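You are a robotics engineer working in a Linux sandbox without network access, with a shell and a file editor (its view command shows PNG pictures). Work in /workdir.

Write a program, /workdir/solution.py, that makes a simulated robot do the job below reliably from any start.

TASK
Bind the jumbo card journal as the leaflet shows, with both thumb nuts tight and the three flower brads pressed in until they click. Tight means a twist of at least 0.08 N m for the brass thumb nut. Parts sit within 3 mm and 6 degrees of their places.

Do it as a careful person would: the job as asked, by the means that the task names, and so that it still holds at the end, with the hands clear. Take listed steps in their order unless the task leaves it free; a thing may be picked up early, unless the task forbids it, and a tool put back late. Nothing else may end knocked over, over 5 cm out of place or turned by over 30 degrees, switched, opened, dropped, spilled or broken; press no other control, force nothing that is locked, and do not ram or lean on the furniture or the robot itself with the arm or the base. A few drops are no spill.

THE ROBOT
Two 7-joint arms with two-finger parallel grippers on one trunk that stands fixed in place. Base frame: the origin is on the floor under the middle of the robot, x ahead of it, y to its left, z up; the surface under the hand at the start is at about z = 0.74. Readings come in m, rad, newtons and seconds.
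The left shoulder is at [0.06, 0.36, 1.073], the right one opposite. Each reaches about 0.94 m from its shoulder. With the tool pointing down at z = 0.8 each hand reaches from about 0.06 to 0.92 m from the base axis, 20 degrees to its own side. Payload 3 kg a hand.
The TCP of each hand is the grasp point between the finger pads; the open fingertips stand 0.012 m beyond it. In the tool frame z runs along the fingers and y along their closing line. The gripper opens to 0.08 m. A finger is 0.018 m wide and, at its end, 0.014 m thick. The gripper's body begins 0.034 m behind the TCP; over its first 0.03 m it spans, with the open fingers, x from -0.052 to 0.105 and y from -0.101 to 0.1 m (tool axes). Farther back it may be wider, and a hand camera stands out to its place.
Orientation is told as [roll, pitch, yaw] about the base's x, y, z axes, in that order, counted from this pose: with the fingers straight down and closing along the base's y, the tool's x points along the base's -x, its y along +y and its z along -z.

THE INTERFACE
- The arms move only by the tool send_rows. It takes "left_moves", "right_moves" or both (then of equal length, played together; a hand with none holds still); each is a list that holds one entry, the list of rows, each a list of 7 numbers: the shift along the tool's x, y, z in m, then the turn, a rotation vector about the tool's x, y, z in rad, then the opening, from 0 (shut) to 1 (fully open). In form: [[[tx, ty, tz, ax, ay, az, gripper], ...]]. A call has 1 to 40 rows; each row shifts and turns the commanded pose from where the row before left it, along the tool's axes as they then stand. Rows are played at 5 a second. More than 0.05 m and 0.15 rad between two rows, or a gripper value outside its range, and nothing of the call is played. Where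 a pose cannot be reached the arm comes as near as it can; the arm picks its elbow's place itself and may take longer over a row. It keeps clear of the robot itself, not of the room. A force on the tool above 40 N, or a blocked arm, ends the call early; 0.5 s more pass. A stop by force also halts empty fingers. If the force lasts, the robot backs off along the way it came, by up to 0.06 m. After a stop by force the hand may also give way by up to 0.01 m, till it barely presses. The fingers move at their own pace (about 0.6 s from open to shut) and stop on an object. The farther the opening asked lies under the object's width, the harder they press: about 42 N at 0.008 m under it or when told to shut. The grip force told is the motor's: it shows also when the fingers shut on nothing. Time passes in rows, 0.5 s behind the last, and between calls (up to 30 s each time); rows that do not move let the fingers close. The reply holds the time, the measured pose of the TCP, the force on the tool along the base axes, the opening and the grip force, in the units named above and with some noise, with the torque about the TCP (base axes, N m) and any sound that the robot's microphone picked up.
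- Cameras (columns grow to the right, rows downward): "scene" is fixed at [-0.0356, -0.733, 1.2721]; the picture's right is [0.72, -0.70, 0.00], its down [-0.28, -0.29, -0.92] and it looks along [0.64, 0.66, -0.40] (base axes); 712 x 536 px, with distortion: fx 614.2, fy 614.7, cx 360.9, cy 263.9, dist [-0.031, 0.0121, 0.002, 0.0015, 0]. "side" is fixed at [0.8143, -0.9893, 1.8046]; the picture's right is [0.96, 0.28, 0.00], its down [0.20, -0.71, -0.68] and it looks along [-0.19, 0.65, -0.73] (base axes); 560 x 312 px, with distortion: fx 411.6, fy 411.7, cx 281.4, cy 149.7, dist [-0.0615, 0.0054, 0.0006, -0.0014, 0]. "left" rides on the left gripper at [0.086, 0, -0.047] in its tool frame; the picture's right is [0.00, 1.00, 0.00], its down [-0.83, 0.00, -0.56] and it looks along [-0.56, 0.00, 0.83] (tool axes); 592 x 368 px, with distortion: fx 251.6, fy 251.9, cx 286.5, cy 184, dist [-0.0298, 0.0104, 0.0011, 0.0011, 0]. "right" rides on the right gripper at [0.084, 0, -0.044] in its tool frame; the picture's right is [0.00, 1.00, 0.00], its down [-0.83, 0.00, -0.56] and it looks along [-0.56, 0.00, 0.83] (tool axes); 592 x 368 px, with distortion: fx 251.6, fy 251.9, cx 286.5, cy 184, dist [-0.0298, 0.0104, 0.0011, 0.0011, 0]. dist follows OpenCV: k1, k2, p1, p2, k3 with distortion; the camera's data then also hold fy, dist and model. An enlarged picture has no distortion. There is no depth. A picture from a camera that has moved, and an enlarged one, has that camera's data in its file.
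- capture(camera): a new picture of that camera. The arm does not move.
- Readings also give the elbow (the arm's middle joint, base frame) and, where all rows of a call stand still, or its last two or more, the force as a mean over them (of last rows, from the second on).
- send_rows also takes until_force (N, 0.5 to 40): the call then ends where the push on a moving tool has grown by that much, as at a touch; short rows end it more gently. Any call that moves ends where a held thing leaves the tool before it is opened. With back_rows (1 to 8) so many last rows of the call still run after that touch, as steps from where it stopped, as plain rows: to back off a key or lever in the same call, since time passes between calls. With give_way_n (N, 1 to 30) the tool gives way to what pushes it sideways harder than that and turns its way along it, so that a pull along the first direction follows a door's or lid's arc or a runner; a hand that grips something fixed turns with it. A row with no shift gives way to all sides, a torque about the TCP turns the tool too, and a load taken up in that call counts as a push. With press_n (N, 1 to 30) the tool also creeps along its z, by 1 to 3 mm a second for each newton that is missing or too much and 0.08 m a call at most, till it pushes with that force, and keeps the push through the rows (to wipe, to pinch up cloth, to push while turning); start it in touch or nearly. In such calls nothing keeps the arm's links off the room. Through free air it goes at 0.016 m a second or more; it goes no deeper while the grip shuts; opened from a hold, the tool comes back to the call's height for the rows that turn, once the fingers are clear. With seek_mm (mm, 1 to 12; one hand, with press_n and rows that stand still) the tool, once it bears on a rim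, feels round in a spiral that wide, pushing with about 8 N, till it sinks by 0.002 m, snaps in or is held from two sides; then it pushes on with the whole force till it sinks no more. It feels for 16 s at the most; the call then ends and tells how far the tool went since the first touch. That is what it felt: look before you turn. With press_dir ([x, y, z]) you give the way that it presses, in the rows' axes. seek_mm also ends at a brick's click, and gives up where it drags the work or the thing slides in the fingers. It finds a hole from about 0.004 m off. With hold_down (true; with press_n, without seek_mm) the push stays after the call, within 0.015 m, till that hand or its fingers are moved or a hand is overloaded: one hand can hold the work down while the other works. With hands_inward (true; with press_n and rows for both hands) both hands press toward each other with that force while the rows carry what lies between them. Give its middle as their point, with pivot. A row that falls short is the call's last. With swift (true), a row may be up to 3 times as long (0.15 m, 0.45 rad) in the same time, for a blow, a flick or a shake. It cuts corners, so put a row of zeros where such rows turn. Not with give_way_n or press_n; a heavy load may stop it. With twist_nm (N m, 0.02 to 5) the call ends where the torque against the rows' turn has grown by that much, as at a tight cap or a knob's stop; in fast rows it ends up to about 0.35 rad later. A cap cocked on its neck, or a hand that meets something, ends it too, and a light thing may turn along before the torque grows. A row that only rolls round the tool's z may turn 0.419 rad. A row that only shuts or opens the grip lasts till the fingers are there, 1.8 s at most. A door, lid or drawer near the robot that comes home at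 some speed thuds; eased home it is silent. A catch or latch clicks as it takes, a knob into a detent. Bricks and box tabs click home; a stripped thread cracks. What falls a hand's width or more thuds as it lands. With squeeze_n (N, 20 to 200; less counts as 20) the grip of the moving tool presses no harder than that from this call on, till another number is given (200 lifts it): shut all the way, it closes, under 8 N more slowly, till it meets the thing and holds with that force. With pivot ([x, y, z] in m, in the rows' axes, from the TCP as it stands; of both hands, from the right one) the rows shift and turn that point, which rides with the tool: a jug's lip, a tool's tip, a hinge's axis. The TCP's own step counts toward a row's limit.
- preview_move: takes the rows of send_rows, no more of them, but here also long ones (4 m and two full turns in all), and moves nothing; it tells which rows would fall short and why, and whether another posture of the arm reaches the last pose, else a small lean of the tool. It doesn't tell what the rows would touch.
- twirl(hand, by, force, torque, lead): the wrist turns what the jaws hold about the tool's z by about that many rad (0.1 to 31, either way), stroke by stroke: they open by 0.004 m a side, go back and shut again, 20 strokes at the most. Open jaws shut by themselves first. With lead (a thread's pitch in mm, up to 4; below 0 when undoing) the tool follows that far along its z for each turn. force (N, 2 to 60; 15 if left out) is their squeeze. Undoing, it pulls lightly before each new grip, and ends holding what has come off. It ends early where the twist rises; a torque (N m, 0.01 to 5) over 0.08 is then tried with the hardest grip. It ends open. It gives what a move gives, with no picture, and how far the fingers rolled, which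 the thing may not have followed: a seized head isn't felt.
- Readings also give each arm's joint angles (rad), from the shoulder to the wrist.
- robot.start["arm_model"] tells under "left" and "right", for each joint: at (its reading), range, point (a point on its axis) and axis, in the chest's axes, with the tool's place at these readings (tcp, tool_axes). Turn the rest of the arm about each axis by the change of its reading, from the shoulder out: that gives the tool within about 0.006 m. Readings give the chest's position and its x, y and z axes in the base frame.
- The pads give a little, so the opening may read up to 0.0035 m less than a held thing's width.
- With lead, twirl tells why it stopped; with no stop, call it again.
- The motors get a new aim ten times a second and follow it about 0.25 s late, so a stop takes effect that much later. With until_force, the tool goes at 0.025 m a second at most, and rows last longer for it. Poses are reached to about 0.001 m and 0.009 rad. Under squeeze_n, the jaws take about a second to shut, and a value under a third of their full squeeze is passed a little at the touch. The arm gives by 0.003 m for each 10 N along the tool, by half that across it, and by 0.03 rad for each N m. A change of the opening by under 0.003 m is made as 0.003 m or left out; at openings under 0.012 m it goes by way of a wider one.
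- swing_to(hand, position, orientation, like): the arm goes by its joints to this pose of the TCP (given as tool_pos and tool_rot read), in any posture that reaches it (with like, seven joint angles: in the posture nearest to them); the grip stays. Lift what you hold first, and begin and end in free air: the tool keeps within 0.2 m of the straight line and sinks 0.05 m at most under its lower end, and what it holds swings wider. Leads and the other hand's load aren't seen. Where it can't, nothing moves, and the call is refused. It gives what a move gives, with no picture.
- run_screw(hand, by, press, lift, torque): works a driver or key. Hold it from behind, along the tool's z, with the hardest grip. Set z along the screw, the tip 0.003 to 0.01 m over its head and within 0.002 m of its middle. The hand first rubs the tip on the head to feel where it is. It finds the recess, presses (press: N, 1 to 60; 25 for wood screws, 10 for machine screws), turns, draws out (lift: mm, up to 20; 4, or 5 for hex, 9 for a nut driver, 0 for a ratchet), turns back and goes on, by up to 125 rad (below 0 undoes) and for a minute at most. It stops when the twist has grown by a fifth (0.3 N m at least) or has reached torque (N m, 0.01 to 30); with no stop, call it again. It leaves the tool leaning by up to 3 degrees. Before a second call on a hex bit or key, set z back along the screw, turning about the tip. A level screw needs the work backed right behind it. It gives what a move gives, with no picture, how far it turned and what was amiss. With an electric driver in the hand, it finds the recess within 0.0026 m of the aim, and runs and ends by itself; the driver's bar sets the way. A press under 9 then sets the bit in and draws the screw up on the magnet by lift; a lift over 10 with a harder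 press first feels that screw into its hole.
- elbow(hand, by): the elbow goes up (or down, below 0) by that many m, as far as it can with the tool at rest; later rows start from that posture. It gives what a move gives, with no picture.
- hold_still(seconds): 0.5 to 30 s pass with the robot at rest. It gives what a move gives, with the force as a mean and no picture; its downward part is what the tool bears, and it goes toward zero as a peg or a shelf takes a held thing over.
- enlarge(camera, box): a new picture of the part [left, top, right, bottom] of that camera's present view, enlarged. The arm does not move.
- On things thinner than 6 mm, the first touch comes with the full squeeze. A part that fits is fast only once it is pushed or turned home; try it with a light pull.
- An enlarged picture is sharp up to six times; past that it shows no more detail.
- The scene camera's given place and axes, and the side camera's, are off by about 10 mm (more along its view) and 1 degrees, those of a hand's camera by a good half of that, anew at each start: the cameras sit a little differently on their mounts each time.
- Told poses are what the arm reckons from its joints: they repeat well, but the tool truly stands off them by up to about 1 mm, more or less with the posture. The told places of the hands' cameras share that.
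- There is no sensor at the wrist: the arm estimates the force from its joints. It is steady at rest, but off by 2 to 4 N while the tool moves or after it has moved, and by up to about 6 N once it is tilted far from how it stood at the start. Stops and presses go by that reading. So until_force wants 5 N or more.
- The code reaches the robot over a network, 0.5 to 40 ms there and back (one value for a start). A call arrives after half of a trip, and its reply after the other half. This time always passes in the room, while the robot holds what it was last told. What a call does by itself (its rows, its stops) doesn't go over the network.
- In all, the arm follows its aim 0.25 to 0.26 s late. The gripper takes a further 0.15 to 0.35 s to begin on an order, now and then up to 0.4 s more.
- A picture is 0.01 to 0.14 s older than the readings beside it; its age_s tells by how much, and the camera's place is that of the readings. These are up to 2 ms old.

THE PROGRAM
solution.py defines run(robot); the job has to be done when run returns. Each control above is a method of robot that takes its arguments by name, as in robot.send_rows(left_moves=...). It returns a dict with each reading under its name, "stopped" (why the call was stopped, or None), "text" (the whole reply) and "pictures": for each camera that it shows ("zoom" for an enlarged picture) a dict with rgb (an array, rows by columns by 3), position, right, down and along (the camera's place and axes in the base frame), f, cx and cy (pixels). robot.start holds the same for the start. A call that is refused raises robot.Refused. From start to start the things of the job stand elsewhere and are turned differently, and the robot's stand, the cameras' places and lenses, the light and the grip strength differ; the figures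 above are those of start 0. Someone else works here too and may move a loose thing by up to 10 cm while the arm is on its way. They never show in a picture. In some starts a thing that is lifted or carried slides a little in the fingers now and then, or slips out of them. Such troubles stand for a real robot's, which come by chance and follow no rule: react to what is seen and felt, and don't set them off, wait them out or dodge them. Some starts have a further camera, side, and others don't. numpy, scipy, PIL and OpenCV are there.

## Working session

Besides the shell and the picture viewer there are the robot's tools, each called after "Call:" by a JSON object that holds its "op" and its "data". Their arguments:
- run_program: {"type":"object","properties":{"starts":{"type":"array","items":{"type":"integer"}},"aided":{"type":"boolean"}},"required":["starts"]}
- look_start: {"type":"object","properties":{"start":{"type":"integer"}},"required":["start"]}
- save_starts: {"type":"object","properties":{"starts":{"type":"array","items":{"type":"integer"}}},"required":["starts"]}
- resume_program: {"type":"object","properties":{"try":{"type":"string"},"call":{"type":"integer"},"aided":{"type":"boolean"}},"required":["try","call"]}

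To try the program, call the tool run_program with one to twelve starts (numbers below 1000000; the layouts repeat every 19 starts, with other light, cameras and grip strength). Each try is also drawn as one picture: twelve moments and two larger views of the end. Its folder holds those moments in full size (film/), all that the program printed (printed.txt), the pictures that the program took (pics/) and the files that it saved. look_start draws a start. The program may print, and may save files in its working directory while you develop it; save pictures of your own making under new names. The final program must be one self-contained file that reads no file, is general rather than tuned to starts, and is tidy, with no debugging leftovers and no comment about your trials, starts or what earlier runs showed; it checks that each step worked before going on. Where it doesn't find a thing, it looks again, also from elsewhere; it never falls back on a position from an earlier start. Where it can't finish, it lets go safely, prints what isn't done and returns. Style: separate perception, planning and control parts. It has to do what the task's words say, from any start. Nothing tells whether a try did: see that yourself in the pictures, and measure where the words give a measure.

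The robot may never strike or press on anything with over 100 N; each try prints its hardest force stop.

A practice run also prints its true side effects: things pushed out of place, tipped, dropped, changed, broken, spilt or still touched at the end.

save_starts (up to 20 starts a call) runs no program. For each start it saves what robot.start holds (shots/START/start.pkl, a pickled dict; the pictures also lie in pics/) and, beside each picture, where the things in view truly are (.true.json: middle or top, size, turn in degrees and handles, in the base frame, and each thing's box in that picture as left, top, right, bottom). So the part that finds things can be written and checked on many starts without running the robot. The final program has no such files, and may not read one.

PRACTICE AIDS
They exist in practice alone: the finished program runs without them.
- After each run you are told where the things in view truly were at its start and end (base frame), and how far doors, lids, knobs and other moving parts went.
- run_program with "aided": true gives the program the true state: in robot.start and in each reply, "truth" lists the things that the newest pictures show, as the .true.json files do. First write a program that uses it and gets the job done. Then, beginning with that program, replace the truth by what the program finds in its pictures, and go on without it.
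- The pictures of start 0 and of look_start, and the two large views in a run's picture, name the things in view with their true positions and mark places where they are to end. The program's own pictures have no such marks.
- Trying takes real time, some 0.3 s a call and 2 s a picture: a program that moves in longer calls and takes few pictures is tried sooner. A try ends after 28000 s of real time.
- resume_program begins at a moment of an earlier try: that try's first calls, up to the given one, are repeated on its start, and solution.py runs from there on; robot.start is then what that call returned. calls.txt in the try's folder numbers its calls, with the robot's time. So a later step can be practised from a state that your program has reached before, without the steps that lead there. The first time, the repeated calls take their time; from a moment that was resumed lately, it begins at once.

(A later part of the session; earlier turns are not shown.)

```bash
cd /workdir && sed -n '/STEP 12/,$p' runs/015_start23/log.txt | cut -c1-210
```

```text
STEP 12 brown bead @638 t679 w11.9
 try [0.708, -0.345, 0.754] 0.4 R final [0, 0, 30] [0, 0, 34] c0.8 @638 t679 w11.9
  mark [-0.98, -2.23, -0.36] s0.90/152 @651
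  below [0.32, 0.42, -0.09] s1.00/86 @654
  shut 13.4 [0.39, -0.13, 0.19]
  inhand [0.22, 0.11, 9.41] d [0.22, 0.11, -0.34] [0.3, 1.0, -0.0] s1.00/56 @661
  inhand [0.2, 0.12, 9.41] d [-0.01, 0.01, -0.0] [0.1, -0.0, 0.0] s0.96/56 @663
  lower True [0.28, 0.53, -0.12] [0.2, -0.7, -0.3] gap 13.4
  inhand [-0.06, 0.16, 9.57] d [-0.26, 0.04, 0.16] [0.1, -0.3, -0.0] s0.91/55 @665
  lower True [0.28, 0.43, 0.18] [0.5, -1.0, -0.5] gap 13.4
  seat [-0.09, 0.39, 0.01] z 798.5 0.9 s0.98/63 @669
STEP 13 brown bead @669 t720 w12.6
 try [0.532, -0.335, 0.754] 0.6 R final [0, 0, 30] [0, 1, 37] c0.6 @669 t720 w12.6
  mark [-1.97, -2.3, 0.06] s0.92/174 @679
  below [-0.1, 0.24, -0.22] s0.98/86 @682
  shut 14.0 [-0.42, 0.54, 0.01]
  inhand [0.01, 0.1, 9.02] d [0.01, 0.1, 0.02] [0.3, 1.1, -0.0] s0.99/56 @688
  inhand [0.03, 0.1, 9.0] d [0.03, -0.01, -0.02] [0.1, -0.0, -0.0] s1.00/56 @690
  lower True [0.52, 0.57, 0.06] [0.5, 0.4, 0.4] gap 13.4
  inhand [-0.34, 0.15, 9.25] d [-0.38, 0.05, 0.25] [0.1, -0.5, -0.0] s0.93/55 @692
  lower True [0.52, 0.57, 0.86] [-0.4, 0.1, -0.1] gap 13.4
  seat [0.27, 0.49, 0.35] z 799.3 0.9 s0.99/80 @696
STEP 14 front cover @696 t751 w13.4
  lying [-1.64, 0.03, 0.22] 0.2 s0.91/671 @707
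 try [0.737, -0.129, 0.76] 0.2 R final [0, 0, 0] [0, 0, 0] c1.3 @707 t760 w13.5
  mark [-1.65, -2.02, 0.49] s0.71/144 @722
  mark [-1.62, -2.27, -0.1] s0.91/144 @722
  below [-0.35, -0.06, 0.01] s0.90/188 @726
  shut 39.2 [-0.1, 0.08, 0.16]
  inhand [-0.11, 8.1, 13.89] d [-0.1, 0.1, -0.06] [0.2, 0.0, 0.1] s0.91/317 @734
  inhand [-0.12, 8.12, 13.89] d [-0.01, 0.03, 0.0] [-0.0, 0.0, -0.0] s0.92/314 @738
  lower True [-0.47, 0.61, -0.06] [-0.2, -0.3, 0.6] gap 39.2
  inhand [-0.11, 8.12, 13.87] d [0.01, -0.0, -0.02] [0.0, 0.0, 0.0] s0.90/314 @742
  lower True [-0.27, 0.61, 0.14] [0.3, 0.1, 0.2] gap 39.2
  seat [-0.07, 0.21, -0.65] z 805.3 0.1 s0.85/197 @746
STEP 15 nut @746 t794 w14.2
 try [0.653, -0.246, 0.756] 0.3 R final [0, 0, 45] [0, 0, 34] c0.2 @746 t794 w14.2
  mark [-1.76, -2.24, 0.08] s0.87/144 @755
  below [-0.22, 0.2, 0.47] s0.93/103 @758
  shut 20.2 [0.66, 0.11, -0.06]
  inhand [-0.25, 0.13, 7.81] d [-0.25, 0.13, 0.31] [-0.4, -0.3, -0.0] s0.96/83 @764
  inhand [0.21, 0.11, 7.57] d [0.46, -0.02, -0.24] [0.2, 0.2, 0.0] s0.97/83 @766
  lower True [0.01, 0.17, 0.2] [0.5, -0.1, -0.9] gap 20.2
  inhand [0.14, 0.06, 7.49] d [-0.07, -0.05, -0.08] [0.2, -0.4, 0.0] s0.96/83 @768
  lower True [0.31, 0.17, -0.1] [2.2, 0.1, -0.8] gap 20.2
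  seat [0.24, 0.06, 0.14] z 818.9 0.3 s0.88/101 @772
  seat [0.06, -0.29, 0.76] z 819.5 0.5 s0.93/102 @775
  wind @777 t838 w16.6 [0.06, 0.24, -0.08]
  wind @778 t844 w17.4 [0.66, 0.04, 0.02]
  wind @779 t851 w18.4 [0.86, -0.16, 0.12]
  wind @780 t857 w19.3 [0.26, 0.64, 0.52]
  wind @781 t863 w20.2 [-0.24, 0.54, 0.72]
  seat [0.49, -0.06, -2.54] z 816.9 0.3 s0.98/104 @782
  wind @784 t871 w21.2 [-0.04, 0.74, 0.55]
  wind @785 t877 w22.0 [0.06, 0.14, 0.65]
  wind @786 t883 w23.0 [0.46, 0.54, 0.55]
  wind @787 t890 w23.9 [0.96, 0.24, 0.45]
  seat [0.17, -0.11, -3.58] z 813.4 1.1 s0.61/104 @788
   # 790 twirl {'hand': 'right', 'by': 9.42477796076938, 'lead': 0.8, 'torque': 0.15} t 907.7 {'stopped': 'the twist at the wrist rose to the torque asked for', 'fingers rolled': 0.524, 'strokes': 2}
  seat [0.75, 0.19, 0.83] z 814.2 0.0 s0.91/104 @791
STEP 16 nut @791 t908 w26.3
 try [0.643, -0.358, 0.75] 49.9 R final [0, 47, -96] [0, -3, 37] c1.7 @791 t908 w26.3
  mark [-1.32, -1.6, -0.01] s0.86/132 @800
  below [-0.26, -0.37, -0.23] s0.95/106 @803
  shut 18.8 [-1.1, -0.99, 0.15]
  inhand [-0.22, 0.11, 8.32] d [-0.22, 0.11, 0.82] [0.5, -2.7, 0.0] s0.98/76 @809
  inhand [0.05, 0.08, 8.17] d [0.27, -0.03, -0.15] [-0.0, 0.1, 0.0] s0.97/76 @811
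  lower True [0.44, -0.48, 0.59] [0.7, 0.1, 0.1] gap 18.8
  inhand [-0.13, 0.09, 8.28] d [-0.18, 0.02, 0.1] [-0.1, -0.1, -0.0] s0.95/76 @813
  lower True [-0.16, 0.12, 0.09] [-0.3, -0.3, 0.3] gap 18.8
  seat [0.11, -0.0, -0.0] z 818.6 0.3 s0.85/101 @817
  seat [-0.14, 0.02, 1.28] z 819.9 0.5 s0.95/103 @820
  wind @822 t957 w29.2 [-0.28, 0.4, 1.48]
  wind @823 t964 w30.3 [0.32, 0.2, 1.18]
  wind @824 t970 w31.2 [0.72, 0.2, 0.68]
  wind @825 t977 w32.4 [-0.08, -0.2, 0.88]
  wind @826 t983 w33.4 [-0.08, -0.2, 1.18]
  seat [-0.93, 1.09, -2.13] z 817.8 0.5 s0.90/104 @827
  wind @829 t991 w34.4 [-0.18, 0.3, 1.12]
  wind @830 t998 w35.5 [-0.08, -0.1, 0.92]
  wind @831 t1004 w36.3 [0.62, -0.2, 1.92]
  wind @832 t1011 w37.3 [0.32, 0.1, 0.72]
  wind @833 t1017 w38.0 [-0.08, 0.0, 1.32]
  seat [0.17, -0.38, -3.2] z 814.6 0.1 s0.95/103 @834
   # 836 twirl {'hand': 'right', 'by': 9.42477796076938, 'lead': 0.8, 'torque': 0.15} t 1031.8 {'stopped': 'the twist at the wrist rose to the torque asked for', 'fingers rolled': 0.209, 'strokes': 2}
  seat [0.21, 0.27, -0.05] z 814.5 0.2 s0.93/104 @837
STEP 17 brad @837 t1032 w39.7
 try [0.501, 0.038, 0.749] 1.9 L final [0, 0, -15] [0, 2, -76] c0.7 @837 t1032 w39.7
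  mark [-1.29, -1.36, 0.02] s1.00/84 @850
  below [0.02, -0.02, 0.1] s1.00/76 @853
  shut 14.6 [0.18, -0.01, -0.17]
  inhand [-1.9, -0.07, 7.23] d [0.1, -0.07, -0.27] [-0.9, 1.5, 0.0] s1.00/57 @859
  inhand [-1.84, -0.08, 7.17] d [0.07, -0.02, -0.06] [0.1, -0.2, 0.0] s1.00/57 @861
  lower True [-0.14, 0.1, 0.59] [2.3, 1.1, -0.3] gap 14.6
  inhand [-1.6, -0.06, 7.02] d [0.24, 0.03, -0.15] [-0.0, 0.0, 0.0] s0.97/57 @863
  lower True [-0.14, 0.1, 1.09] [1.4, 0.5, 1.4] gap 14.6
  seat [0.52, -0.06, -2.04] z 806.8 3.5 s0.63/56 @867
  press [-0.11, -0.74, 5.28] 9.2
   # 871 send_rows {'until_force': 31.0} t 1076.7 {'heard': 'snap'}
  press [-0.21, -1.14, 6.88] 14.1
STEP 18 brad @872 t1078 w41.6
 try [0.453, -0.144, 0.749] 0.1 R stage [0, 0, 75] [0, 0, 27] c4.6 @872 t1078 w41.8
  below [-0.39, 0.3, 0.13] s1.00/77 @877
  shut 14.6 [-0.58, 0.03, 0.04]
  inhand [0.11, 0.04, 7.54] d [0.11, 0.04, 0.04] [-1.1, -0.3, -0.0] s0.95/57 @881
  lower True [-0.54, 0.47, 0.44] [0.8, 0.2, -0.1] gap 14.6
 found brad [0.568, -0.094, 0.757] 39.4 @898
 try [0.568, -0.094, 0.757] 39.4 R final [10, 14, 62] [0, -24, 33] c5.8 @898 t1117 w42.7
  mark [0.69, -1.47, -0.46] s0.99/84 @907
  below [0.1, 0.56, -0.08] s0.99/80 @910
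  shut 14.3 [-0.04, -0.18, 0.35]
  inhand [-5.42, 0.16, 12.21] d [-1.42, 0.16, 0.96] [-0.4, -0.9, 0.1] s0.89/62 @916
  inhand [-5.9, 0.17, 12.49] d [-0.49, 0.01, 0.28] [0.1, -0.6, -0.0] s0.89/63 @918
  lower True [0.17, 0.01, 0.06] [0.5, -0.8, 0.6] gap 14.3
  inhand [-5.92, 0.04, 12.53] d [-0.01, -0.13, 0.04] [0.2, -0.1, -0.0] s0.89/64 @920
  lower True [0.37, 0.11, 0.96] [0.1, -0.4, 1.4] gap 14.3
  seat [-0.04, 0.14, -1.66] z 806.7 1.6 s0.72/57 @924
  press [1.11, 0.67, 5.06] 9.9
   # 928 send_rows {'until_force': 31.0} t 1159.0 {'heard': 'snap'}
  press [1.01, 0.27, 6.66] 12.2
STEP 19 brad @929 t1160 w45.0
 try [0.457, -0.344, 0.749] 0.6 R final [0, 0, 60] [0, -1, 54] c0.2 @929 t1160 w45.0
  mark [-1.73, -0.8, -0.42] s1.00/84 @941
  below [-0.23, 0.61, 0.4] s0.99/76 @944
  shut 14.6 [0.89, 0.23, 0.91]
  inhand [0.49, 0.1, 8.47] d [0.49, 0.1, 0.97] [0.8, -1.4, -0.0] s0.95/57 @951
  inhand [1.06, 0.1, 9.68] d [0.57, 0.0, 1.2] [0.1, 1.0, 0.0] s0.96/57 @953
  lower True [0.42, 0.1, 0.74] [-0.1, -0.1, 0.7] gap 14.6
  inhand [0.98, 0.14, 9.7] d [-0.08, 0.04, 0.02] [-0.3, -0.2, -0.0] s0.98/58 @955
  lower True [0.42, 0.0, 0.14] [-0.5, -0.6, 0.8] gap 14.6
  seat [0.51, 0.09, 2.29] z 810.7 0.2 s0.99/77 @959
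  press [0.83, 0.4, 4.62] 7.5
  press [0.93, 0.2, 6.62] 10.7
   # 964 send_rows {'until_force': 31.0} t 1197.0 {'heard': 'snap'}
  press [0.83, 0.2, 9.12] 15.9
END @968 t1204 w46.9
```

```bash
cd /workdir && sed -n '/STEP 17/,$p' runs/015_start34/log.txt | grep -v "below\|shut\|lower True" | cut -c1-130 | head -48; echo ======; sed -n '/STEP 19/,$p' runs/015_start25/log.txt | cut -c1-130 | head -30
```

```text
STEP 17 brad @931 t1136 w43.0
 try [0.58, 0.015, 0.75] 0.3 L final [0, 0, -75] [0, 0, -69] c0.3 @931 t1136 w43.0
  mark [-0.93, 3.56, 0.57] s0.98/84 @941
  inhand [0.9, -0.03, 8.12] d [0.9, -0.03, 0.62] [-0.6, 0.3, -0.0] s0.98/57 @951
  inhand [0.94, -0.05, 8.09] d [0.04, -0.01, -0.03] [0.2, -0.0, -0.0] s0.98/57 @953
  inhand [1.03, -0.05, 8.02] d [0.09, 0.0, -0.07] [-0.0, -0.1, 0.0] s0.97/57 @955
  seat [-0.07, -0.2, 1.42] z 810.8 0.4 s0.99/77 @959
  press [0.63, -0.96, 5.13] 7.3
   # 963 send_rows {'until_force': 31.0} t 1170.5 {'heard': 'snap'}
  press [0.63, -0.76, 6.73] 10.6
STEP 18 brad @964 t1172 w45.0
 try [0.627, -0.139, 0.759] 0.1 R final [0, -7, 60] [0, -7, -37] c1.1 @964 t1172 w45.1
  mark [-0.65, 3.05, -0.03] s1.00/84 @977
  inhand [0.14, -0.01, 8.07] d [0.14, -0.01, 0.57] [-0.3, -0.2, 0.0] s0.92/62 @987
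  MISHAP it cannot be fitted as it is held @987 t1202 w45.4
 found brad [0.516, 0.0, 0.749] 0.1 @1003
 try [0.516, 0.0, 0.749] 0.1 R final [0, -7, 90] [0, -7, -37] c1.1 @1003 t1220 w45.7
  mark [-0.75, 3.05, 0.08] s1.00/84 @1014
  inhand [0.26, -0.04, 7.6] d [0.26, -0.04, 0.1] [0.5, -0.3, -0.0] s0.94/62 @1023
  MISHAP it cannot be fitted as it is held @1023 t1247 w46.0
 found brad [0.515, -0.0, 0.749] 0.1 @1040
 try [0.515, -0.0, 0.749] 0.1 R final [0, -7, 60] [0, -7, -37] c1.1 @1040 t1266 w46.3
  mark [-0.66, 2.95, -0.04] s1.00/84 @1050
  inhand [-2.19, 0.16, 8.86] d [-2.19, 0.16, 1.36] [0.3, -2.1, -0.0] s0.90/60 @1060
  MISHAP it cannot be fitted as it is held @1060 t1291 w46.6
 found brad [0.513, -0.001, 0.749] 0.3 @1077
 try [0.513, -0.001, 0.749] 0.3 R final [0, -7, 120] [0, -7, -37] c1.1 @1077 t1310 w46.9
  mark [-0.57, 3.03, 0.04] s1.00/84 @1086
  inhand [-0.08, -0.01, 7.57] d [-0.08, -0.01, 0.07] [0.9, -0.7, -0.0] s0.96/62 @1095
  MISHAP it cannot be fitted as it is held @1095 t1337 w47.2
 found brad [0.515, 0.0, 0.749] 0.1 @1111
 try [0.515, 0.0, 0.749] 0.1 R final [0, -7, 30] [0, -7, -37] c1.1 @1111 t1356 w47.5
  mark [-0.7, 3.16, -0.01] s1.00/84 @1121
  inhand [-0.41, -0.08, 8.05] d [-0.41, -0.08, 0.55] [-1.2, -0.5, 0.1] s0.95/62 @1130
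  MISHAP it cannot be fitted as it is held @1130 t1378 w47.8
 found brad [0.515, 0.0, 0.749] 0.3 @1147
 try [0.515, 0.0, 0.749] 0.3 R final [0, -7, 150] [0, -7, -37] c1.2 @1147 t1397 w48.1
  mark [-0.62, 3.01, -0.13] s1.00/84 @1157
  inhand [-0.74, -0.0, 7.82] d [-0.74, -0.0, 0.32] [0.4, -0.4, -0.0] s0.95/62 @1166
  MISHAP it cannot be fitted as it is held @1166 t1426 w48.4
 found brad [0.515, -0.0, 0.749] 0.1 @1185
 try [0.515, -0.0, 0.749] 0.1 R final [0, -7, 0] [0, -7, -37] c1.2 @1185 t1446 w48.7
  mark [-0.37, 2.87, -0.32] s1.00/84 @1194
  inhand [0.12, -0.02, 7.62] d [0.12, -0.02, 0.12] [-0.8, -0.2, 0.0] s0.91/62 @1204
  MISHAP it cannot be fitted as it is held @1204 t1466 w48.9
 found brad [0.515, -0.0, 0.749] 0.2 @1221
 try [0.515, -0.0, 0.749] 0.2 R final [0, -7, 180] [0, -7, -37] c1.3 @1221 t1485 w49.1
  mark [-0.49, 3.0, -0.34] s1.00/84 @1232
======
STEP 19 brad @1128 t1328 w47.5
 try [0.489, -0.346, 0.744] 179.6 R stage [0, -30, 30] [0, 48, 108] c26.6 @1128 t1328 w47.5
  below [-0.46, 0.13, 0.01] s0.96/80 @1131
  shut 14.2 [-0.15, 0.05, 0.43]
  inhand [2.46, 0.04, 11.68] d [-1.54, 0.04, 1.93] [-0.3, 2.9, 0.0] s0.97/68 @1135
  lower True [0.87, 0.22, 0.92] [-1.2, 0.4, 3.6] gap 14.4
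 found brad [0.569, 0.042, 0.754] 179.3 @1153
 try [0.569, 0.042, 0.754] 179.3 L stage [1, -30, -120] [0, 48, 37] c31.2 @1153 t1364 w48.4
  below [-0.24, 0.08, -0.21] s0.97/77 @1156
  shut 14.2 [-0.74, 0.38, 0.74]
  inhand [3.23, -0.15, 11.05] d [-0.77, -0.15, 1.3] [0.2, -0.9, -0.0] s0.90/61 @1160
  lower True [-0.27, 0.01, 1.36] [-0.9, 0.0, 5.2] gap 14.2
 found brad [0.566, 0.05, 0.757] 93.6 @1174
 try [0.566, 0.05, 0.757] 93.6 L stage [0, 42, 37] [0, 48, 37] c33.5 @1174 t1402 w49.9
  below [0.2, 0.78, 0.01] s0.94/84 @1177
  shut 14.4 [-0.65, -0.57, 1.31]
  inhand [1.68, -0.02, 10.38] d [-0.32, -0.02, -0.12] [0.4, -5.1, -0.1] s0.93/71 @1181
  lower True [-0.22, -0.06, 1.0] [-2.8, 1.1, 6.1] gap 14.4
 found brad [0.564, 0.049, 0.758] 93.7 @1196
 try [0.564, 0.049, 0.758] 93.7 L stage [0, 42, 37] [0, 48, 37] c40.0 @1196 t1440 w51.3
  below [0.09, 0.43, -0.12] s0.92/84 @1199
  shut 14.4 [0.45, -0.37, 1.09]
  inhand [1.66, -0.04, 11.27] d [-0.34, -0.04, 0.77] [-0.8, -4.5, 0.3] s0.92/71 @1203
  lower True [-0.46, -0.16, 0.65] [-3.3, -0.6, 1.5] gap 14.4
 found brad [0.564, 0.049, 0.758] 93.6 @1218
 try [0.564, 0.049, 0.758] 93.6 L stage [0, 47, 36] [0, 49, 37] c46.7 @1218 t1478 w52.6
  below [0.18, 0.26, -0.18] s0.96/84 @1221
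  shut 14.6 [-0.14, 0.11, 1.22]
  inhand [-2.4, -0.03, 10.04] d [-2.4, -0.03, 1.04] [-5.2, -1.6, 1.8] s0.97/68 @1225
  lower True [0.11, -0.33, -0.49] [-2.6, -0.2, 1.0] gap 14.6
```

```bash
cd /workdir && sed -n '/STEP 17/,$p' runs/015_start29/log.txt | grep -v "below\|shut" | cut -c1-130 | head -75
```

```text
STEP 17 brad @991 t1210 w44.9
 try [0.501, 0.052, 0.749] 0.2 L final [0, 0, 0] [0, 0, -53] c0.4 @991 t1210 w44.9
  mark [0.52, 2.62, 0.11] s1.00/84 @1005
  inhand [-0.33, -0.05, 8.89] d [-0.33, -0.05, 1.39] [0.3, 0.5, 0.0] s1.00/58 @1014
  MISHAP it cannot be fitted as it is held @1014 t1240 w45.2
  lower True [0.32, -0.38, 0.71] [-0.8, 0.8, 0.9] gap 14.6
 found brad [0.566, -0.1, 0.759] 0.4 @1036
 try [0.566, -0.1, 0.759] 0.4 R final [0, 0, 60] [0, 0, 35] c0.2 @1036 t1266 w45.6
  mark [1.02, 2.51, 0.29] s0.80/84 @1045
  inhand [-0.27, 0.0, 7.82] d [-0.27, 0.0, 0.32] [0.3, -0.2, 0.0] s1.00/57 @1054
  inhand [-0.08, 0.02, 7.7] d [0.19, 0.02, -0.12] [-0.1, 0.1, -0.0] s1.00/57 @1056
  lower True [0.17, -0.26, 0.21] [0.6, 0.0, 0.5] gap 14.6
  inhand [-0.1, 0.02, 7.72] d [-0.02, -0.0, 0.02] [0.0, 0.1, 0.0] s0.96/57 @1058
  lower True [0.07, -0.36, 0.61] [-0.1, 1.1, 0.8] gap 14.6
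  seat [0.42, -0.41, 1.33] z 810.4 0.5 s0.99/76 @1062
  press [0.18, -0.31, 5.31] 11.6
   # 1066 send_rows {'until_force': 31.0} t 1298.4 {'heard': 'snap'}
  press [0.38, -0.01, 7.11] 15.0
STEP 18 brad @1067 t1300 w47.4
 try [0.469, -0.085, 0.749] 0.4 L final [0, 0, -105] [0, 0, 37] c0.8 @1067 t1300 w47.4
  mark [0.93, 0.93, 0.74] s0.78/84 @1081
  inhand [-0.49, -0.1, 7.2] d [-0.49, -0.1, -0.3] [-1.0, -0.3, 0.0] s0.98/57 @1090
  inhand [-0.17, -0.08, 6.98] d [0.31, 0.02, -0.21] [-0.0, -0.1, -0.0] s1.00/57 @1092
  lower True [0.52, -0.49, 1.38] [-0.1, 0.8, 3.2] gap 14.7
  inhand [-0.1, -0.09, 6.93] d [0.08, -0.01, -0.05] [0.0, 0.1, -0.0] s0.98/57 @1094
  lower False [0.62, -0.59, 3.38] [-1.5, 1.7, 7.0] gap 14.7
  inhand [-0.52, -0.08, 7.2] d [-0.43, 0.01, 0.27] [-0.3, -0.1, -0.0] s1.00/57 @1099
  inhand [-0.17, -0.07, 6.97] d [0.35, 0.0, -0.22] [0.3, -0.1, -0.0] s0.98/57 @1101
  lower True [0.3, -0.19, 1.49] [-0.3, -1.1, 3.0] gap 14.7
  inhand [-0.09, -0.08, 6.94] d [0.09, -0.01, -0.04] [-0.0, 0.3, -0.0] s0.97/57 @1103
  lower False [0.4, -0.29, 3.49] [-1.6, 0.4, 6.9] gap 14.7
  inhand [-0.52, -0.07, 7.21] d [-0.44, 0.01, 0.27] [-0.3, -0.2, -0.0] s1.00/57 @1109
  inhand [-0.2, -0.07, 6.99] d [0.33, 0.0, -0.21] [0.3, -0.1, -0.0] s0.98/57 @1111
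  lower False [0.12, -0.27, 1.57] [-0.7, 0.9, 3.0] gap 14.7
  lower True [-0.18, -0.17, 1.07] [-1.4, -1.0, 0.9] gap 14.7
  inhand [-0.1, -0.07, 6.96] d [0.1, 0.0, -0.03] [-0.1, 0.4, 0.0] s0.96/57 @1114
  lower False [-0.08, -0.17, 1.87] [-0.8, -0.2, 3.3] gap 14.7
  MISHAP it does not go into its place @1116 t1366 w52.3
  lower True [0.39, -0.24, 0.42] [0.2, 0.5, 0.2] gap 14.7
 found brad [0.566, -0.1, 0.759] 0.5 @1137
 try [0.566, -0.1, 0.759] 0.5 L final [0, 0, -90] [0, 0, 37] c0.8 @1137 t1394 w52.7
  mark [1.8, 1.89, -0.14] s1.00/84 @1149
  inhand [0.36, -0.06, 7.65] d [0.36, -0.06, 0.15] [-0.2, -0.1, 0.0] s1.00/57 @1159
  MISHAP it cannot be fitted as it is held @1159 t1427 w53.2
  lower True [-0.01, -0.3, 0.05] [0.5, 0.3, 1.5] gap 14.6
 found brad [0.565, -0.1, 0.759] 0.4 @1179
 try [0.565, -0.1, 0.759] 0.4 L final [0, 0, -120] [0, 0, 37] c0.8 @1179 t1454 w53.5
  mark [1.93, 2.08, -0.14] s1.00/84 @1193
  inhand [-0.22, -0.06, 8.46] d [-0.22, -0.06, 0.96] [-0.3, -0.3, 0.0] s1.00/56 @1204
  MISHAP it cannot be fitted as it is held @1204 t1491 w54.0
  lower True [0.24, -0.24, 0.23] [1.2, -0.9, 1.4] gap 14.4
 found brad [0.566, -0.1, 0.759] 0.4 @1224
 try [0.566, -0.1, 0.759] 0.4 L final [0, 0, -150] [0, 0, 37] c0.9 @1224 t1518 w54.4
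  mark [1.8, 1.96, 0.08] s0.93/84 @1236
  inhand [-0.25, -0.08, 7.13] d [-0.25, -0.08, -0.37] [0.7, -0.4, -0.0] s0.98/58 @1245
  MISHAP it cannot be fitted as it is held @1245 t1553 w54.7
  lower True [-0.06, 0.03, 0.96] [-1.0, 0.9, 3.1] gap 14.6
 found brad [0.566, -0.101, 0.759] 0.3 @1266
 try [0.566, -0.101, 0.759] 0.3 R final [0, 0, 120] [0, 0, 33] c0.8 @1266 t1581 w55.4
  mark [2.16, 2.2, 0.33] s0.95/84 @1275
   # 1282 send_rows {} t 1601.2 {'stopped': 'stopped in row 10 (right hand): the held thing left the tool; the commanded pose is n
  MISHAP the hand was stopped on its way @1282 t1601 w55.7
  MISHAP it slipped out of the fingers @1282 t1601 w55.7
 found brad [0.562, -0.058, 0.758] 39.7 @1294
 try [0.562, -0.058, 0.758] 39.7 L stage [0, 0, -150] [0, 40, -111] c4.7 @1294 t1611 w56.2
  MISHAP the fingers met something beside it @1301 t1635 w56.3
 found brad [0.562, -0.058, 0.757] 39.8 @1315
 try [0.562, -0.058, 0.757] 39.8 R stage [0, 0, -149] [0, 40, 45] c9.5 @1315 t1654 w56.7
  inhand [0.65, 0.04, 6.99] d [0.65, 0.04, -0.51] [1.2, 0.3, 0.4] s1.00/57 @1323
  lower True [-0.31, -0.2, 1.39] [-0.2, -1.1, 4.4] gap 14.7
 found brad [0.44, 0.025, 0.749] 0.3 @1337
 try [0.44, 0.025, 0.749] 0.3 L final [0, 0, -90] [0, 0, 37] c0.8 @1337 t1696 w57.1
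  mark [1.61, 1.96, -0.04] s1.00/84 @1350
  inhand [-0.03, -0.08, 9.06] d [-0.03, -0.08, 1.56] [-0.6, 0.0, 0.0] s0.98/57 @1360
  MISHAP it cannot be fitted as it is held @1360 t1728 w57.5
```

View /workdir/runs/015_start23/film.png

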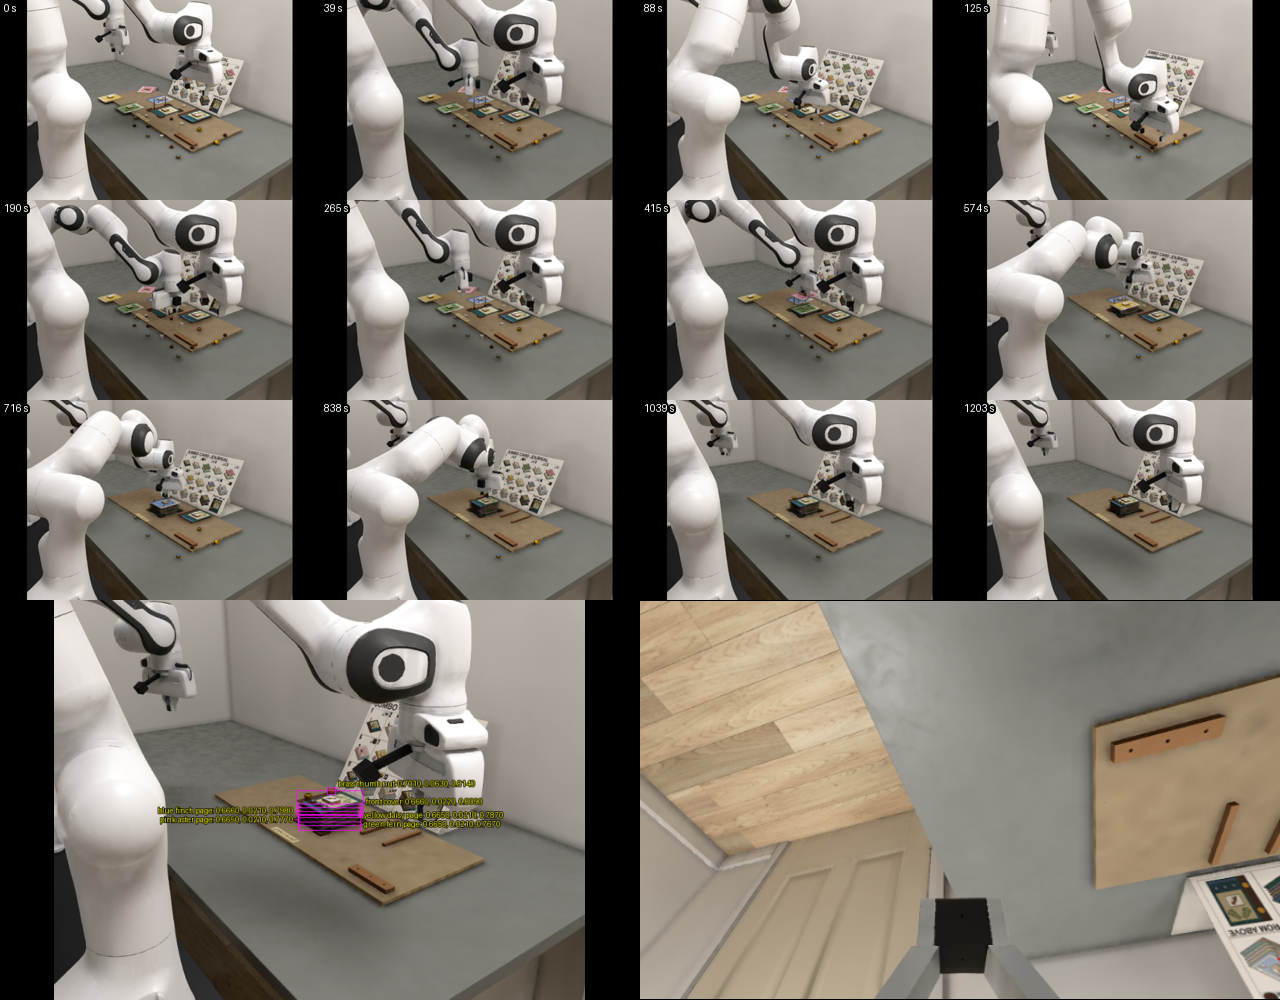

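```bash
cd /workdir
grep -B7 -A4 "did not arrive" runs/015_start26/log.txt | cut -c1-200; grep "stopped" runs/015_start26/log.txt | cut -c1-330; echo =====; grep -B3 -A1 "did not close" runs/015_start24/log.txt | grep -v mark | cut -c1-130; echo =====; grep -B4 -A2 "met something\|slipped" runs/015_start22/log.txt | grep -v mark| cut -c1-230;  echo ====; grep -B2 -A1 "no longer" runs/015_start28/log.txt runs/015_start32/log.txt -h | grep -v mark| cut -c1-130; echo ====; sed -n '/@1225/,$p' runs/015_start25/log.txt | cut -c1-130 | grep -v "card"
```

```text
  wind @820 t949 w25.8 [-0.2, -0.78, -0.17]
  wind @821 t955 w26.7 [0.4, -0.38, 0.03]
  seat [-0.18, -0.09, -1.66] z 815.3 0.1 s0.98/102 @822
   # 824 twirl {'hand': 'right', 'by': 9.42477796076938, 'lead': 0.8, 'torque': 0.15} t 974.3 {'stopped': 'the twist at the wrist rose to the torque asked for', 'fingers rolled': 2.705, 'strokes': 3}
  seat [0.39, 0.02, -0.28] z 815.0 0.4 s0.96/103 @825
STEP 16 nut @825 t974 w29.8
 try [0.876, -0.37, 0.75] 25.9 R stage [0, 21, -170] [0, 47, 40] c6.1 @825 t974 w29.8
  MISHAP the hand did not arrive @829 t983 w29.9
 found nut [0.876, -0.37, 0.749] 23.5 @842
 try [0.876, -0.37, 0.749] 23.5 R stage [-6, -14, -2] [0, -32, 40] c11.1 @842 t999 w30.2
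  below [0.65, 0.18, -0.3] s0.89/102 @846
  shut 19.9 [0.23, -0.32, 0.48]
   # 464 send_rows {'until_force': 11.0} t 490.8 {'stopped': "stopped in row 4 (right hand): the force on the tool changed by as much as was asked; the commanded pose now lies on the row's line, as far along as the tool got"}
   # 473 send_rows {'until_force': 11.0} t 501.4 {'stopped': "stopped in row 4 (right hand): the force on the tool changed by as much as was asked; the commanded pose now lies on the row's line, as far along as the tool got"}
   # 663 send_rows {'until_force': 11.0} t 727.0 {'stopped': "stopped in row 3 (right hand): the force on the tool changed by as much as was asked; the commanded pose now lies on the row's line, as far along as the tool got"}
   # 672 send_rows {'until_force': 11.0} t 737.8 {'stopped': "stopped in row 3 (right hand): the force on the tool changed by as much as was asked; the commanded pose now lies on the row's line, as far along as the tool got"}
   # 824 twirl {'hand': 'right', 'by': 9.42477796076938, 'lead': 0.8, 'torque': 0.15} t 974.3 {'stopped': 'the twist at the wrist rose to the torque asked for', 'fingers rolled': 2.705, 'strokes': 3}
   # 917 twirl {'hand': 'left', 'by': 9.42477796076938, 'lead': 0.8, 'torque': 0.15} t 1148.5 {'stopped': 'the twist at the wrist rose to the torque asked for', 'fingers rolled': 0.035, 'strokes': 2}
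   # 1004 send_rows {'until_force': 11.0} t 1251.0 {'stopped': 'stopped in row 1 (left hand): the force on the tool passed its limit at 40 N (the readings are from after the stop); the commanded pose is now the measured one', 'stops so far': '1, the hardest at 40 N'}
=====
  below [0.04, 1.03, -0.01] s0.97/76 @1318
  shut 24.0 [-0.02, 0.46, 0.67]
  MISHAP the fingers did not close on it @1320 t1554 w51.4
 found brad [0.6, -0.159, 0.757] 40.1 @1332
--
  below [0.02, 0.35, 0.44] s1.00/77 @1347
  shut 24.0 [-0.49, 0.15, 0.22]
  MISHAP the fingers did not close on it @1349 t1588 w52.1
 found brad [0.601, -0.159, 0.757] 40.2 @1362
--
  below [-0.1, 0.1, 0.14] s1.00/76 @1376
  shut 24.0 [-0.08, 0.11, 0.54]
  MISHAP the fingers did not close on it @1378 t1622 w52.9
 found brad [0.601, -0.159, 0.757] 40.1 @1390
--
  below [0.19, 0.58, 0.36] s1.00/77 @1406
  shut 24.0 [-0.32, -0.08, 0.23]
  MISHAP the fingers did not close on it @1408 t1658 w54.1
 found brad [0.601, -0.159, 0.757] 40.2 @1424
=====
  below [0.11, 0.14, -0.16] s0.99/86 @497
  shut 13.7 [-0.07, 0.24, -0.29]
   # 500 send_rows {} t 553.0 {'stopped': 'stopped in row 5 (right hand): the held thing left the tool; the commanded pose is now the measured one'}
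  MISHAP it slipped out of the fingers @500 t553 w10.8
 found brown bead [0.424, -0.073, 0.744] 0.4 @513
 try [0.424, -0.073, 0.744] 0.4 L final [0, 0, -105] [0, 0, -29] c0.8 @513 t565 w11.0
--
  seat [0.14, -0.12, -0.15] z 788.5 0.8 s0.96/80 @643
STEP 10 white bead @643 t739 w15.4
 try [0.881, -0.083, 0.745] 0.3 R stage [0, 37, 180] [0, 37, 40] c7.0 @643 t739 w15.4
  below [0.07, 0.05, 0.13] s1.00/81 @646
  MISHAP the fingers met something beside it @647 t752 w15.5
 found white bead [0.881, -0.083, 0.745] 0.2 @659
 try [0.881, -0.083, 0.745] 0.2 R final [0, 27, 180] [0, 27, 100] c9.5 @659 t769 w15.8
--
 try [0.545, -0.255, 0.749] 0.3 R final [0, 0, 45] [0, 0, 50] c1.3 @999 t1278 w45.9
  below [-0.31, -0.11, -0.02] s1.00/76 @1015
   # 1016 send_rows {'until_force': 11.0} t 1300.5 {'stopped': "stopped in row 8 (right hand): the force on the tool changed by as much as was asked; the commanded pose now lies on the row's line, as far along as the tool got"}
  MISHAP the fingers met something beside it @1016 t1300 w46.2
 found brad [0.545, -0.255, 0.749] 0.3 @1027
 try [0.545, -0.255, 0.749] 0.3 R final [0, -7, 15] [0, -7, -41] c1.1 @1027 t1311 w46.4
====
  below [0.11, 0.01, 0.01] s0.03/86 @440
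  MISHAP it no longer lies where it was seen @440 t438 w8.0
 found None [0.473, 0.047, 0.744] None @451
--
  below [-0.48, 0.14, -0.0] s0.00/86 @460
  MISHAP it no longer lies where it was seen @460 t503 w9.7
 found None [0.374, -0.112, 0.744] None @476
--
  below [0.62, 0.3, -0.03] s0.36/76 @1079
  MISHAP it no longer lies where it was seen @1079 t1364 w47.3
 found brad [0.55, -0.235, 0.763] 0.3 @1090
====
  inhand [-2.4, -0.03, 10.04] d [-2.4, -0.03, 1.04] [-5.2, -1.6, 1.8] s0.97/68 @1225
  lower True [0.11, -0.33, -0.49] [-2.6, -0.2, 1.0] gap 14.6
 found brad [0.565, 0.049, 0.757] 93.7 @1239
SURVEY @1239 t1516 w53.6
END @1281 t1566 w54.3
```

```bash
cd /workdir && grep -B12 -A14 "# 1004" runs/015_start26/log.txt | grep -v "below\|shut"| cut -c1-125; echo ====; grep -B4 -A12 "# 464" runs/015_start26/log.txt | cut -c1-110; echo ====; grep -B2 -A9 "# 663" runs/015_start26/log.txt | cut -c1-110; echo; grep " try" runs/015_start24/log.txt | tail -9; cat dev/pic.py
```

```text
  lower False [0.18, -0.02, 2.4] [-2.4, 0.4, 3.5] gap 14.7
  MISHAP it does not go into its place @962 t1200 w45.9
  lower True [0.14, 0.33, 0.87] [-0.6, 1.6, 4.9] gap 14.7
 found brad [0.491, -0.0, 0.749] 4.7 @980
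 try [0.491, -0.0, 0.749] 4.7 L final [0, 5, -137] [0, 0, -58] c0.3 @980 t1219 w46.1
  mark [0.02, -1.81, 0.54] s1.00/84 @990
  inhand [-0.53, -0.06, 7.39] d [-0.53, -0.06, -0.11] [-0.3, -4.8, 0.0] s0.95/57 @999
  inhand [-0.2, -0.07, 7.22] d [0.32, -0.01, -0.17] [-0.1, -0.1, -0.0] s0.98/57 @1001
  lower True [0.75, -0.22, -0.15] [-1.3, -0.9, 1.2] gap 14.7
  inhand [-0.87, -0.07, 7.63] d [-0.67, 0.0, 0.41] [0.2, -2.7, -0.0] s0.89/57 @1003
   # 1004 send_rows {'until_force': 11.0} t 1251.0 {'stopped': 'stopped in row 1 (left hand): the force on the tool passed it
  lower False [0.25, -0.12, 1.85] [0.2, 0.4, 0.7] gap 14.7
   # 1005 send_rows {} t 1252.4 {'stops so far': '1, the hardest at 40 N'}
   # 1006 send_rows {} t 1253.7 {'stops so far': '1, the hardest at 40 N'}
   # 1007 send_rows {} t 1254.5 {'stops so far': '1, the hardest at 40 N'}
   # 1008 send_rows {} t 1255.2 {'stops so far': '1, the hardest at 40 N'}
  inhand [-0.46, -0.06, 7.36] d [0.41, 0.01, -0.28] [0.0, 2.8, 0.0] s0.95/57 @1009
   # 1010 send_rows {} t 1256.8 {'stops so far': '1, the hardest at 40 N'}
  inhand [-0.16, -0.07, 7.2] d [0.3, -0.01, -0.16] [-0.1, -0.1, -0.0] s0.96/57 @1011
   # 1012 send_rows {'until_force': 11.0} t 1260.9 {'stops so far': '1, the hardest at 40 N'}
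  lower True [0.85, -0.68, -0.33] [0.3, 0.5, 0.3] gap 14.7
  inhand [-0.57, -0.08, 7.42] d [-0.41, -0.01, 0.22] [-0.0, -1.6, -0.0] s0.89/57 @1013
   # 1014 send_rows {'until_force': 11.0} t 1261.7 {'stops so far': '1, the hardest at 40 N'}
  lower True [0.65, -0.98, 1.47] [-0.8, -0.6, 4.0] gap 14.7
   # 1015 send_rows {} t 1263.0 {'stops so far': '1, the hardest at 40 N'}
====
  inhand [0.42, 0.02, 9.28] d [0.42, 0.02, 0.28] [-0.1, -0.1, -0.0] s1.00/55 @459
  inhand [0.36, 0.03, 9.34] d [-0.07, 0.0, 0.06] [-0.0, -0.1, -0.0] s1.00/55 @461
  lower True [-0.08, 0.33, -0.06] [0.4, -0.7, 1.3] gap 13.4
  inhand [0.3, 0.01, 9.38] d [-0.06, -0.02, 0.04] [-0.4, -0.2, -0.0] s0.93/55 @463
   # 464 send_rows {'until_force': 11.0} t 490.8 {'stopped': "stopped in row 4 (right hand): the force on the 
  lower False [0.12, 0.63, 22.21] [-0.4, 0.8, 0.7] gap 13.4
  inhand [0.33, 0.0, 9.3] d [0.03, -0.0, -0.09] [0.3, -0.3, 0.0] s1.00/55 @468
  inhand [0.36, 0.0, 9.28] d [0.03, -0.0, -0.01] [0.1, -0.0, 0.0] s1.00/55 @470
  lower True [-0.05, -0.03, -0.5] [2.1, 0.6, 1.5] gap 13.4
  inhand [0.31, 0.01, 9.29] d [-0.05, 0.01, 0.01] [-0.2, -0.3, -0.0] s0.96/55 @472
   # 473 send_rows {'until_force': 11.0} t 501.4 {'stopped': "stopped in row 4 (right hand): the force on the 
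  lower False [0.15, 0.47, 21.77] [1.9, -0.5, 0.1] gap 13.4
  inhand [0.7, 0.0, 7.97] d [0.39, -0.0, -1.32] [0.4, -0.6, 0.0] s1.00/54 @477
  inhand [0.78, -0.01, 7.91] d [0.08, -0.02, -0.05] [0.1, 0.1, 0.0] s1.00/54 @479
  lower True [0.39, -0.23, -0.5] [1.0, -0.6, 1.5] gap 13.4
  inhand [0.66, -0.03, 8.03] d [-0.12, -0.02, 0.11] [-0.4, -0.2, -0.0] s0.96/54 @481
  lower True [0.09, 0.07, 0.17] [0.7, 0.3, 1.3] gap 13.4
====
  lower True [-0.34, 0.27, 0.15] [1.3, 1.5, 1.3] gap 13.4
  inhand [-0.93, -0.01, 9.87] d [-0.51, -0.04, 0.31] [-0.6, -1.3, 0.0] s0.91/54 @662
   # 663 send_rows {'until_force': 11.0} t 727.0 {'stopped': "stopped in row 3 (right hand): the force on the 
  lower False [0.06, 0.77, 9.05] [1.9, -0.2, -0.2] gap 13.4
  inhand [0.13, -0.02, 8.21] d [1.06, -0.01, -1.66] [0.2, 1.2, -0.0] s0.98/54 @667
  inhand [0.06, -0.02, 8.25] d [-0.06, 0.0, 0.04] [0.1, -0.0, -0.0] s1.00/54 @669
  lower True [-0.26, -0.34, -0.05] [-0.4, 0.6, 0.5] gap 13.4
  inhand [-0.56, 0.01, 8.66] d [-0.62, 0.02, 0.41] [0.1, -1.3, 0.0] s0.94/54 @671
   # 672 send_rows {'until_force': 11.0} t 737.8 {'stopped': "stopped in row 3 (right hand): the force on the 
  lower False [-0.06, -0.44, 8.95] [1.4, -0.1, -0.2] gap 13.4
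  inhand [0.02, -0.01, 8.12] d [0.58, -0.02, -0.54] [-0.2, 1.6, -0.0] s0.98/54 @676
  inhand [0.0, -0.01, 8.12] d [-0.02, 0.01, -0.01] [0.1, -0.1, -0.0] s0.98/54 @678

 try [0.489, -0.0, 0.749] 0.1 R final [0, 0, -15] [0, 0, 34] c0.4 @1192 t1398 w48.1
 try [0.489, 0.001, 0.749] 0.2 R final [0, 0, -165] [0, 0, 34] c0.4 @1228 t1436 w48.5
 try [0.49, 0.0, 0.749] 0.2 L final [0, 0, -90] [0, 0, 42] c0.8 @1265 t1482 w49.1
 try [0.6, -0.16, 0.757] 43.9 R final [0, 42, 89] [0, -2, 32] c1.1 @1300 t1529 w50.8
 try [0.6, -0.159, 0.757] 40.1 L final [0, -30, -90] [0, 10, -51] c1.2 @1332 t1566 w51.6
 try [0.601, -0.159, 0.757] 40.2 R final [0, 37, 90] [0, -3, 32] c3.0 @1362 t1604 w52.3
 try [0.601, -0.159, 0.757] 40.1 L final [0, -30, -90] [0, 10, -51] c3.2 @1390 t1635 w53.5
 try [0.601, -0.159, 0.757] 40.2 R final [-11, -30, -73] [0, 9, 55] c4.0 @1424 t1676 w54.7
 try [0.49, 0.0, 0.749] 0.4 R final [0, 0, 75] [0, 0, 55] c0.2 @1488 t1750 w58.8
"""usage: pic.py RUNDIR call [call ...] [-c cols] [-s scale]: montage of the pictures taken at those calls -> pics/m.png"""
import sys,glob,argparse,cv2,os
sys.path.insert(0,'/workdir/dev'); from mont import mont
def table(run):
    calls=[int(l.split()[0]) for l in open(run+'/calls.txt') if l.split() and l.split()[0].isdigit() and l.split()[-1] in('enlarge','capture')]
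    pics=sorted((f for f in glob.glob(run+'/pics/*.png') if not os.path.basename(f).startswith('000_')),key=lambda f:int(os.path.basename(f).split('_')[0]))
    return dict(zip(calls[::-1],pics[::-1])),calls
if __name__=='__main__':
    a=argparse.ArgumentParser();a.add_argument('run');a.add_argument('calls',nargs='+');a.add_argument('-c',type=int,default=3);a.add_argument('-s',type=float,default=0.75);a.add_argument('-b',type=int,default=0)
    a=a.parse_args(); run=glob.glob('/workdir/runs/'+a.run)[0]; T,calls=table(run); ims=[]; want=[]
    for c in a.calls:
        if '-' in c: lo,hi=map(int,c.split('-')); want+=[k for k in calls if lo+a.b<=k<=hi+a.b]
        else: want.append(int(c)+a.b)
    for c in want:
        im=cv2.resize(cv2.imread(T[c])[::-1,::-1],(592,368)); im=cv2.resize(im,None,fx=a.s,fy=a.s,interpolation=cv2.INTER_AREA); cv2.putText(im,str(c-a.b),(3,14),0,0.5,(0,255,255),1); ims.append(im)
    mont(ims,'/workdir/pics/m.png',a.c)
```

```bash
cd /workdir && python3 dev/pic.py 015_start24 1318 1321-1332 1347 1376 -s 0.6 && cp pics/m.png pics/m1.png; python3 dev/pic.py 015_start26 1001 1003 1009 463 472 662 -s 0.6; grep -B1 -A1 "try" runs/015_start26/log.txt | grep -A2 "STEP \(7\|6\|12\|13\) " | cut -c1-120; sed -n '/STEP 17/,/# 1004/p' runs/015_start26/log.txt | grep "try\|lower\|mark" | cut -c1-100 | head -14
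```

```text
STEP 6 brown bead @412 t422 w7.2
 try [0.831, -0.315, 0.754] 0.6 R final [0, 0, 45] [0, 0, 25] c0.8 @412 t422 w7.2
  mark [-0.24, -1.33, 0.55] s0.92/168 @423
--
STEP 7 brown bead @440 t461 w7.9
 try [0.446, -0.405, 0.744] 0.3 R final [0, 0, 30] [0, 0, 27] c0.6 @440 t461 w8.0
  mark [-0.62, -1.33, 0.55] s0.88/192 @450
--
STEP 12 brown bead @637 t689 w12.8
 try [0.568, -0.465, 0.745] 0.3 R final [0, 0, 60] [0, 0, 25] c0.6 @637 t689 w12.9
  mark [-0.51, -1.6, 0.43] s0.90/152 @649
--
STEP 13 brown bead @684 t752 w15.0
 try [0.814, -0.112, 0.753] 0.2 R final [0, 7, 180] [0, 7, 27] c1.7 @684 t752 w15.1
  mark [-0.66, -1.53, 0.51] s0.95/157 @693
 try [0.579, -0.183, 0.758] 0.2 L final [0, 0, -90] [0, 0, -58] c0.2 @918 t1148 w42.7
  mark [-0.61, -1.57, 0.82] s1.00/84 @927
  lower True [0.46, -0.4, 0.52] [0.0, -1.1, 1.0] gap 14.7
  lower False [0.46, -0.1, 2.42] [0.0, -1.4, 2.8] gap 14.7
  lower True [-0.01, 0.05, 0.67] [-0.6, -0.7, 0.8] gap 14.7
  lower False [0.19, -0.25, 2.37] [-1.0, -0.3, 3.7] gap 14.7
  lower True [-0.02, 0.18, 0.6] [-1.8, 0.1, 0.8] gap 14.7
  lower False [0.18, -0.02, 2.4] [-2.4, 0.4, 3.5] gap 14.7
  lower True [0.14, 0.33, 0.87] [-0.6, 1.6, 4.9] gap 14.7
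 try [0.491, -0.0, 0.749] 4.7 L final [0, 5, -137] [0, 0, -58] c0.3 @980 t1219 w46.1
  mark [0.02, -1.81, 0.54] s1.00/84 @990
  lower True [0.75, -0.22, -0.15] [-1.3, -0.9, 1.2] gap 14.7
```

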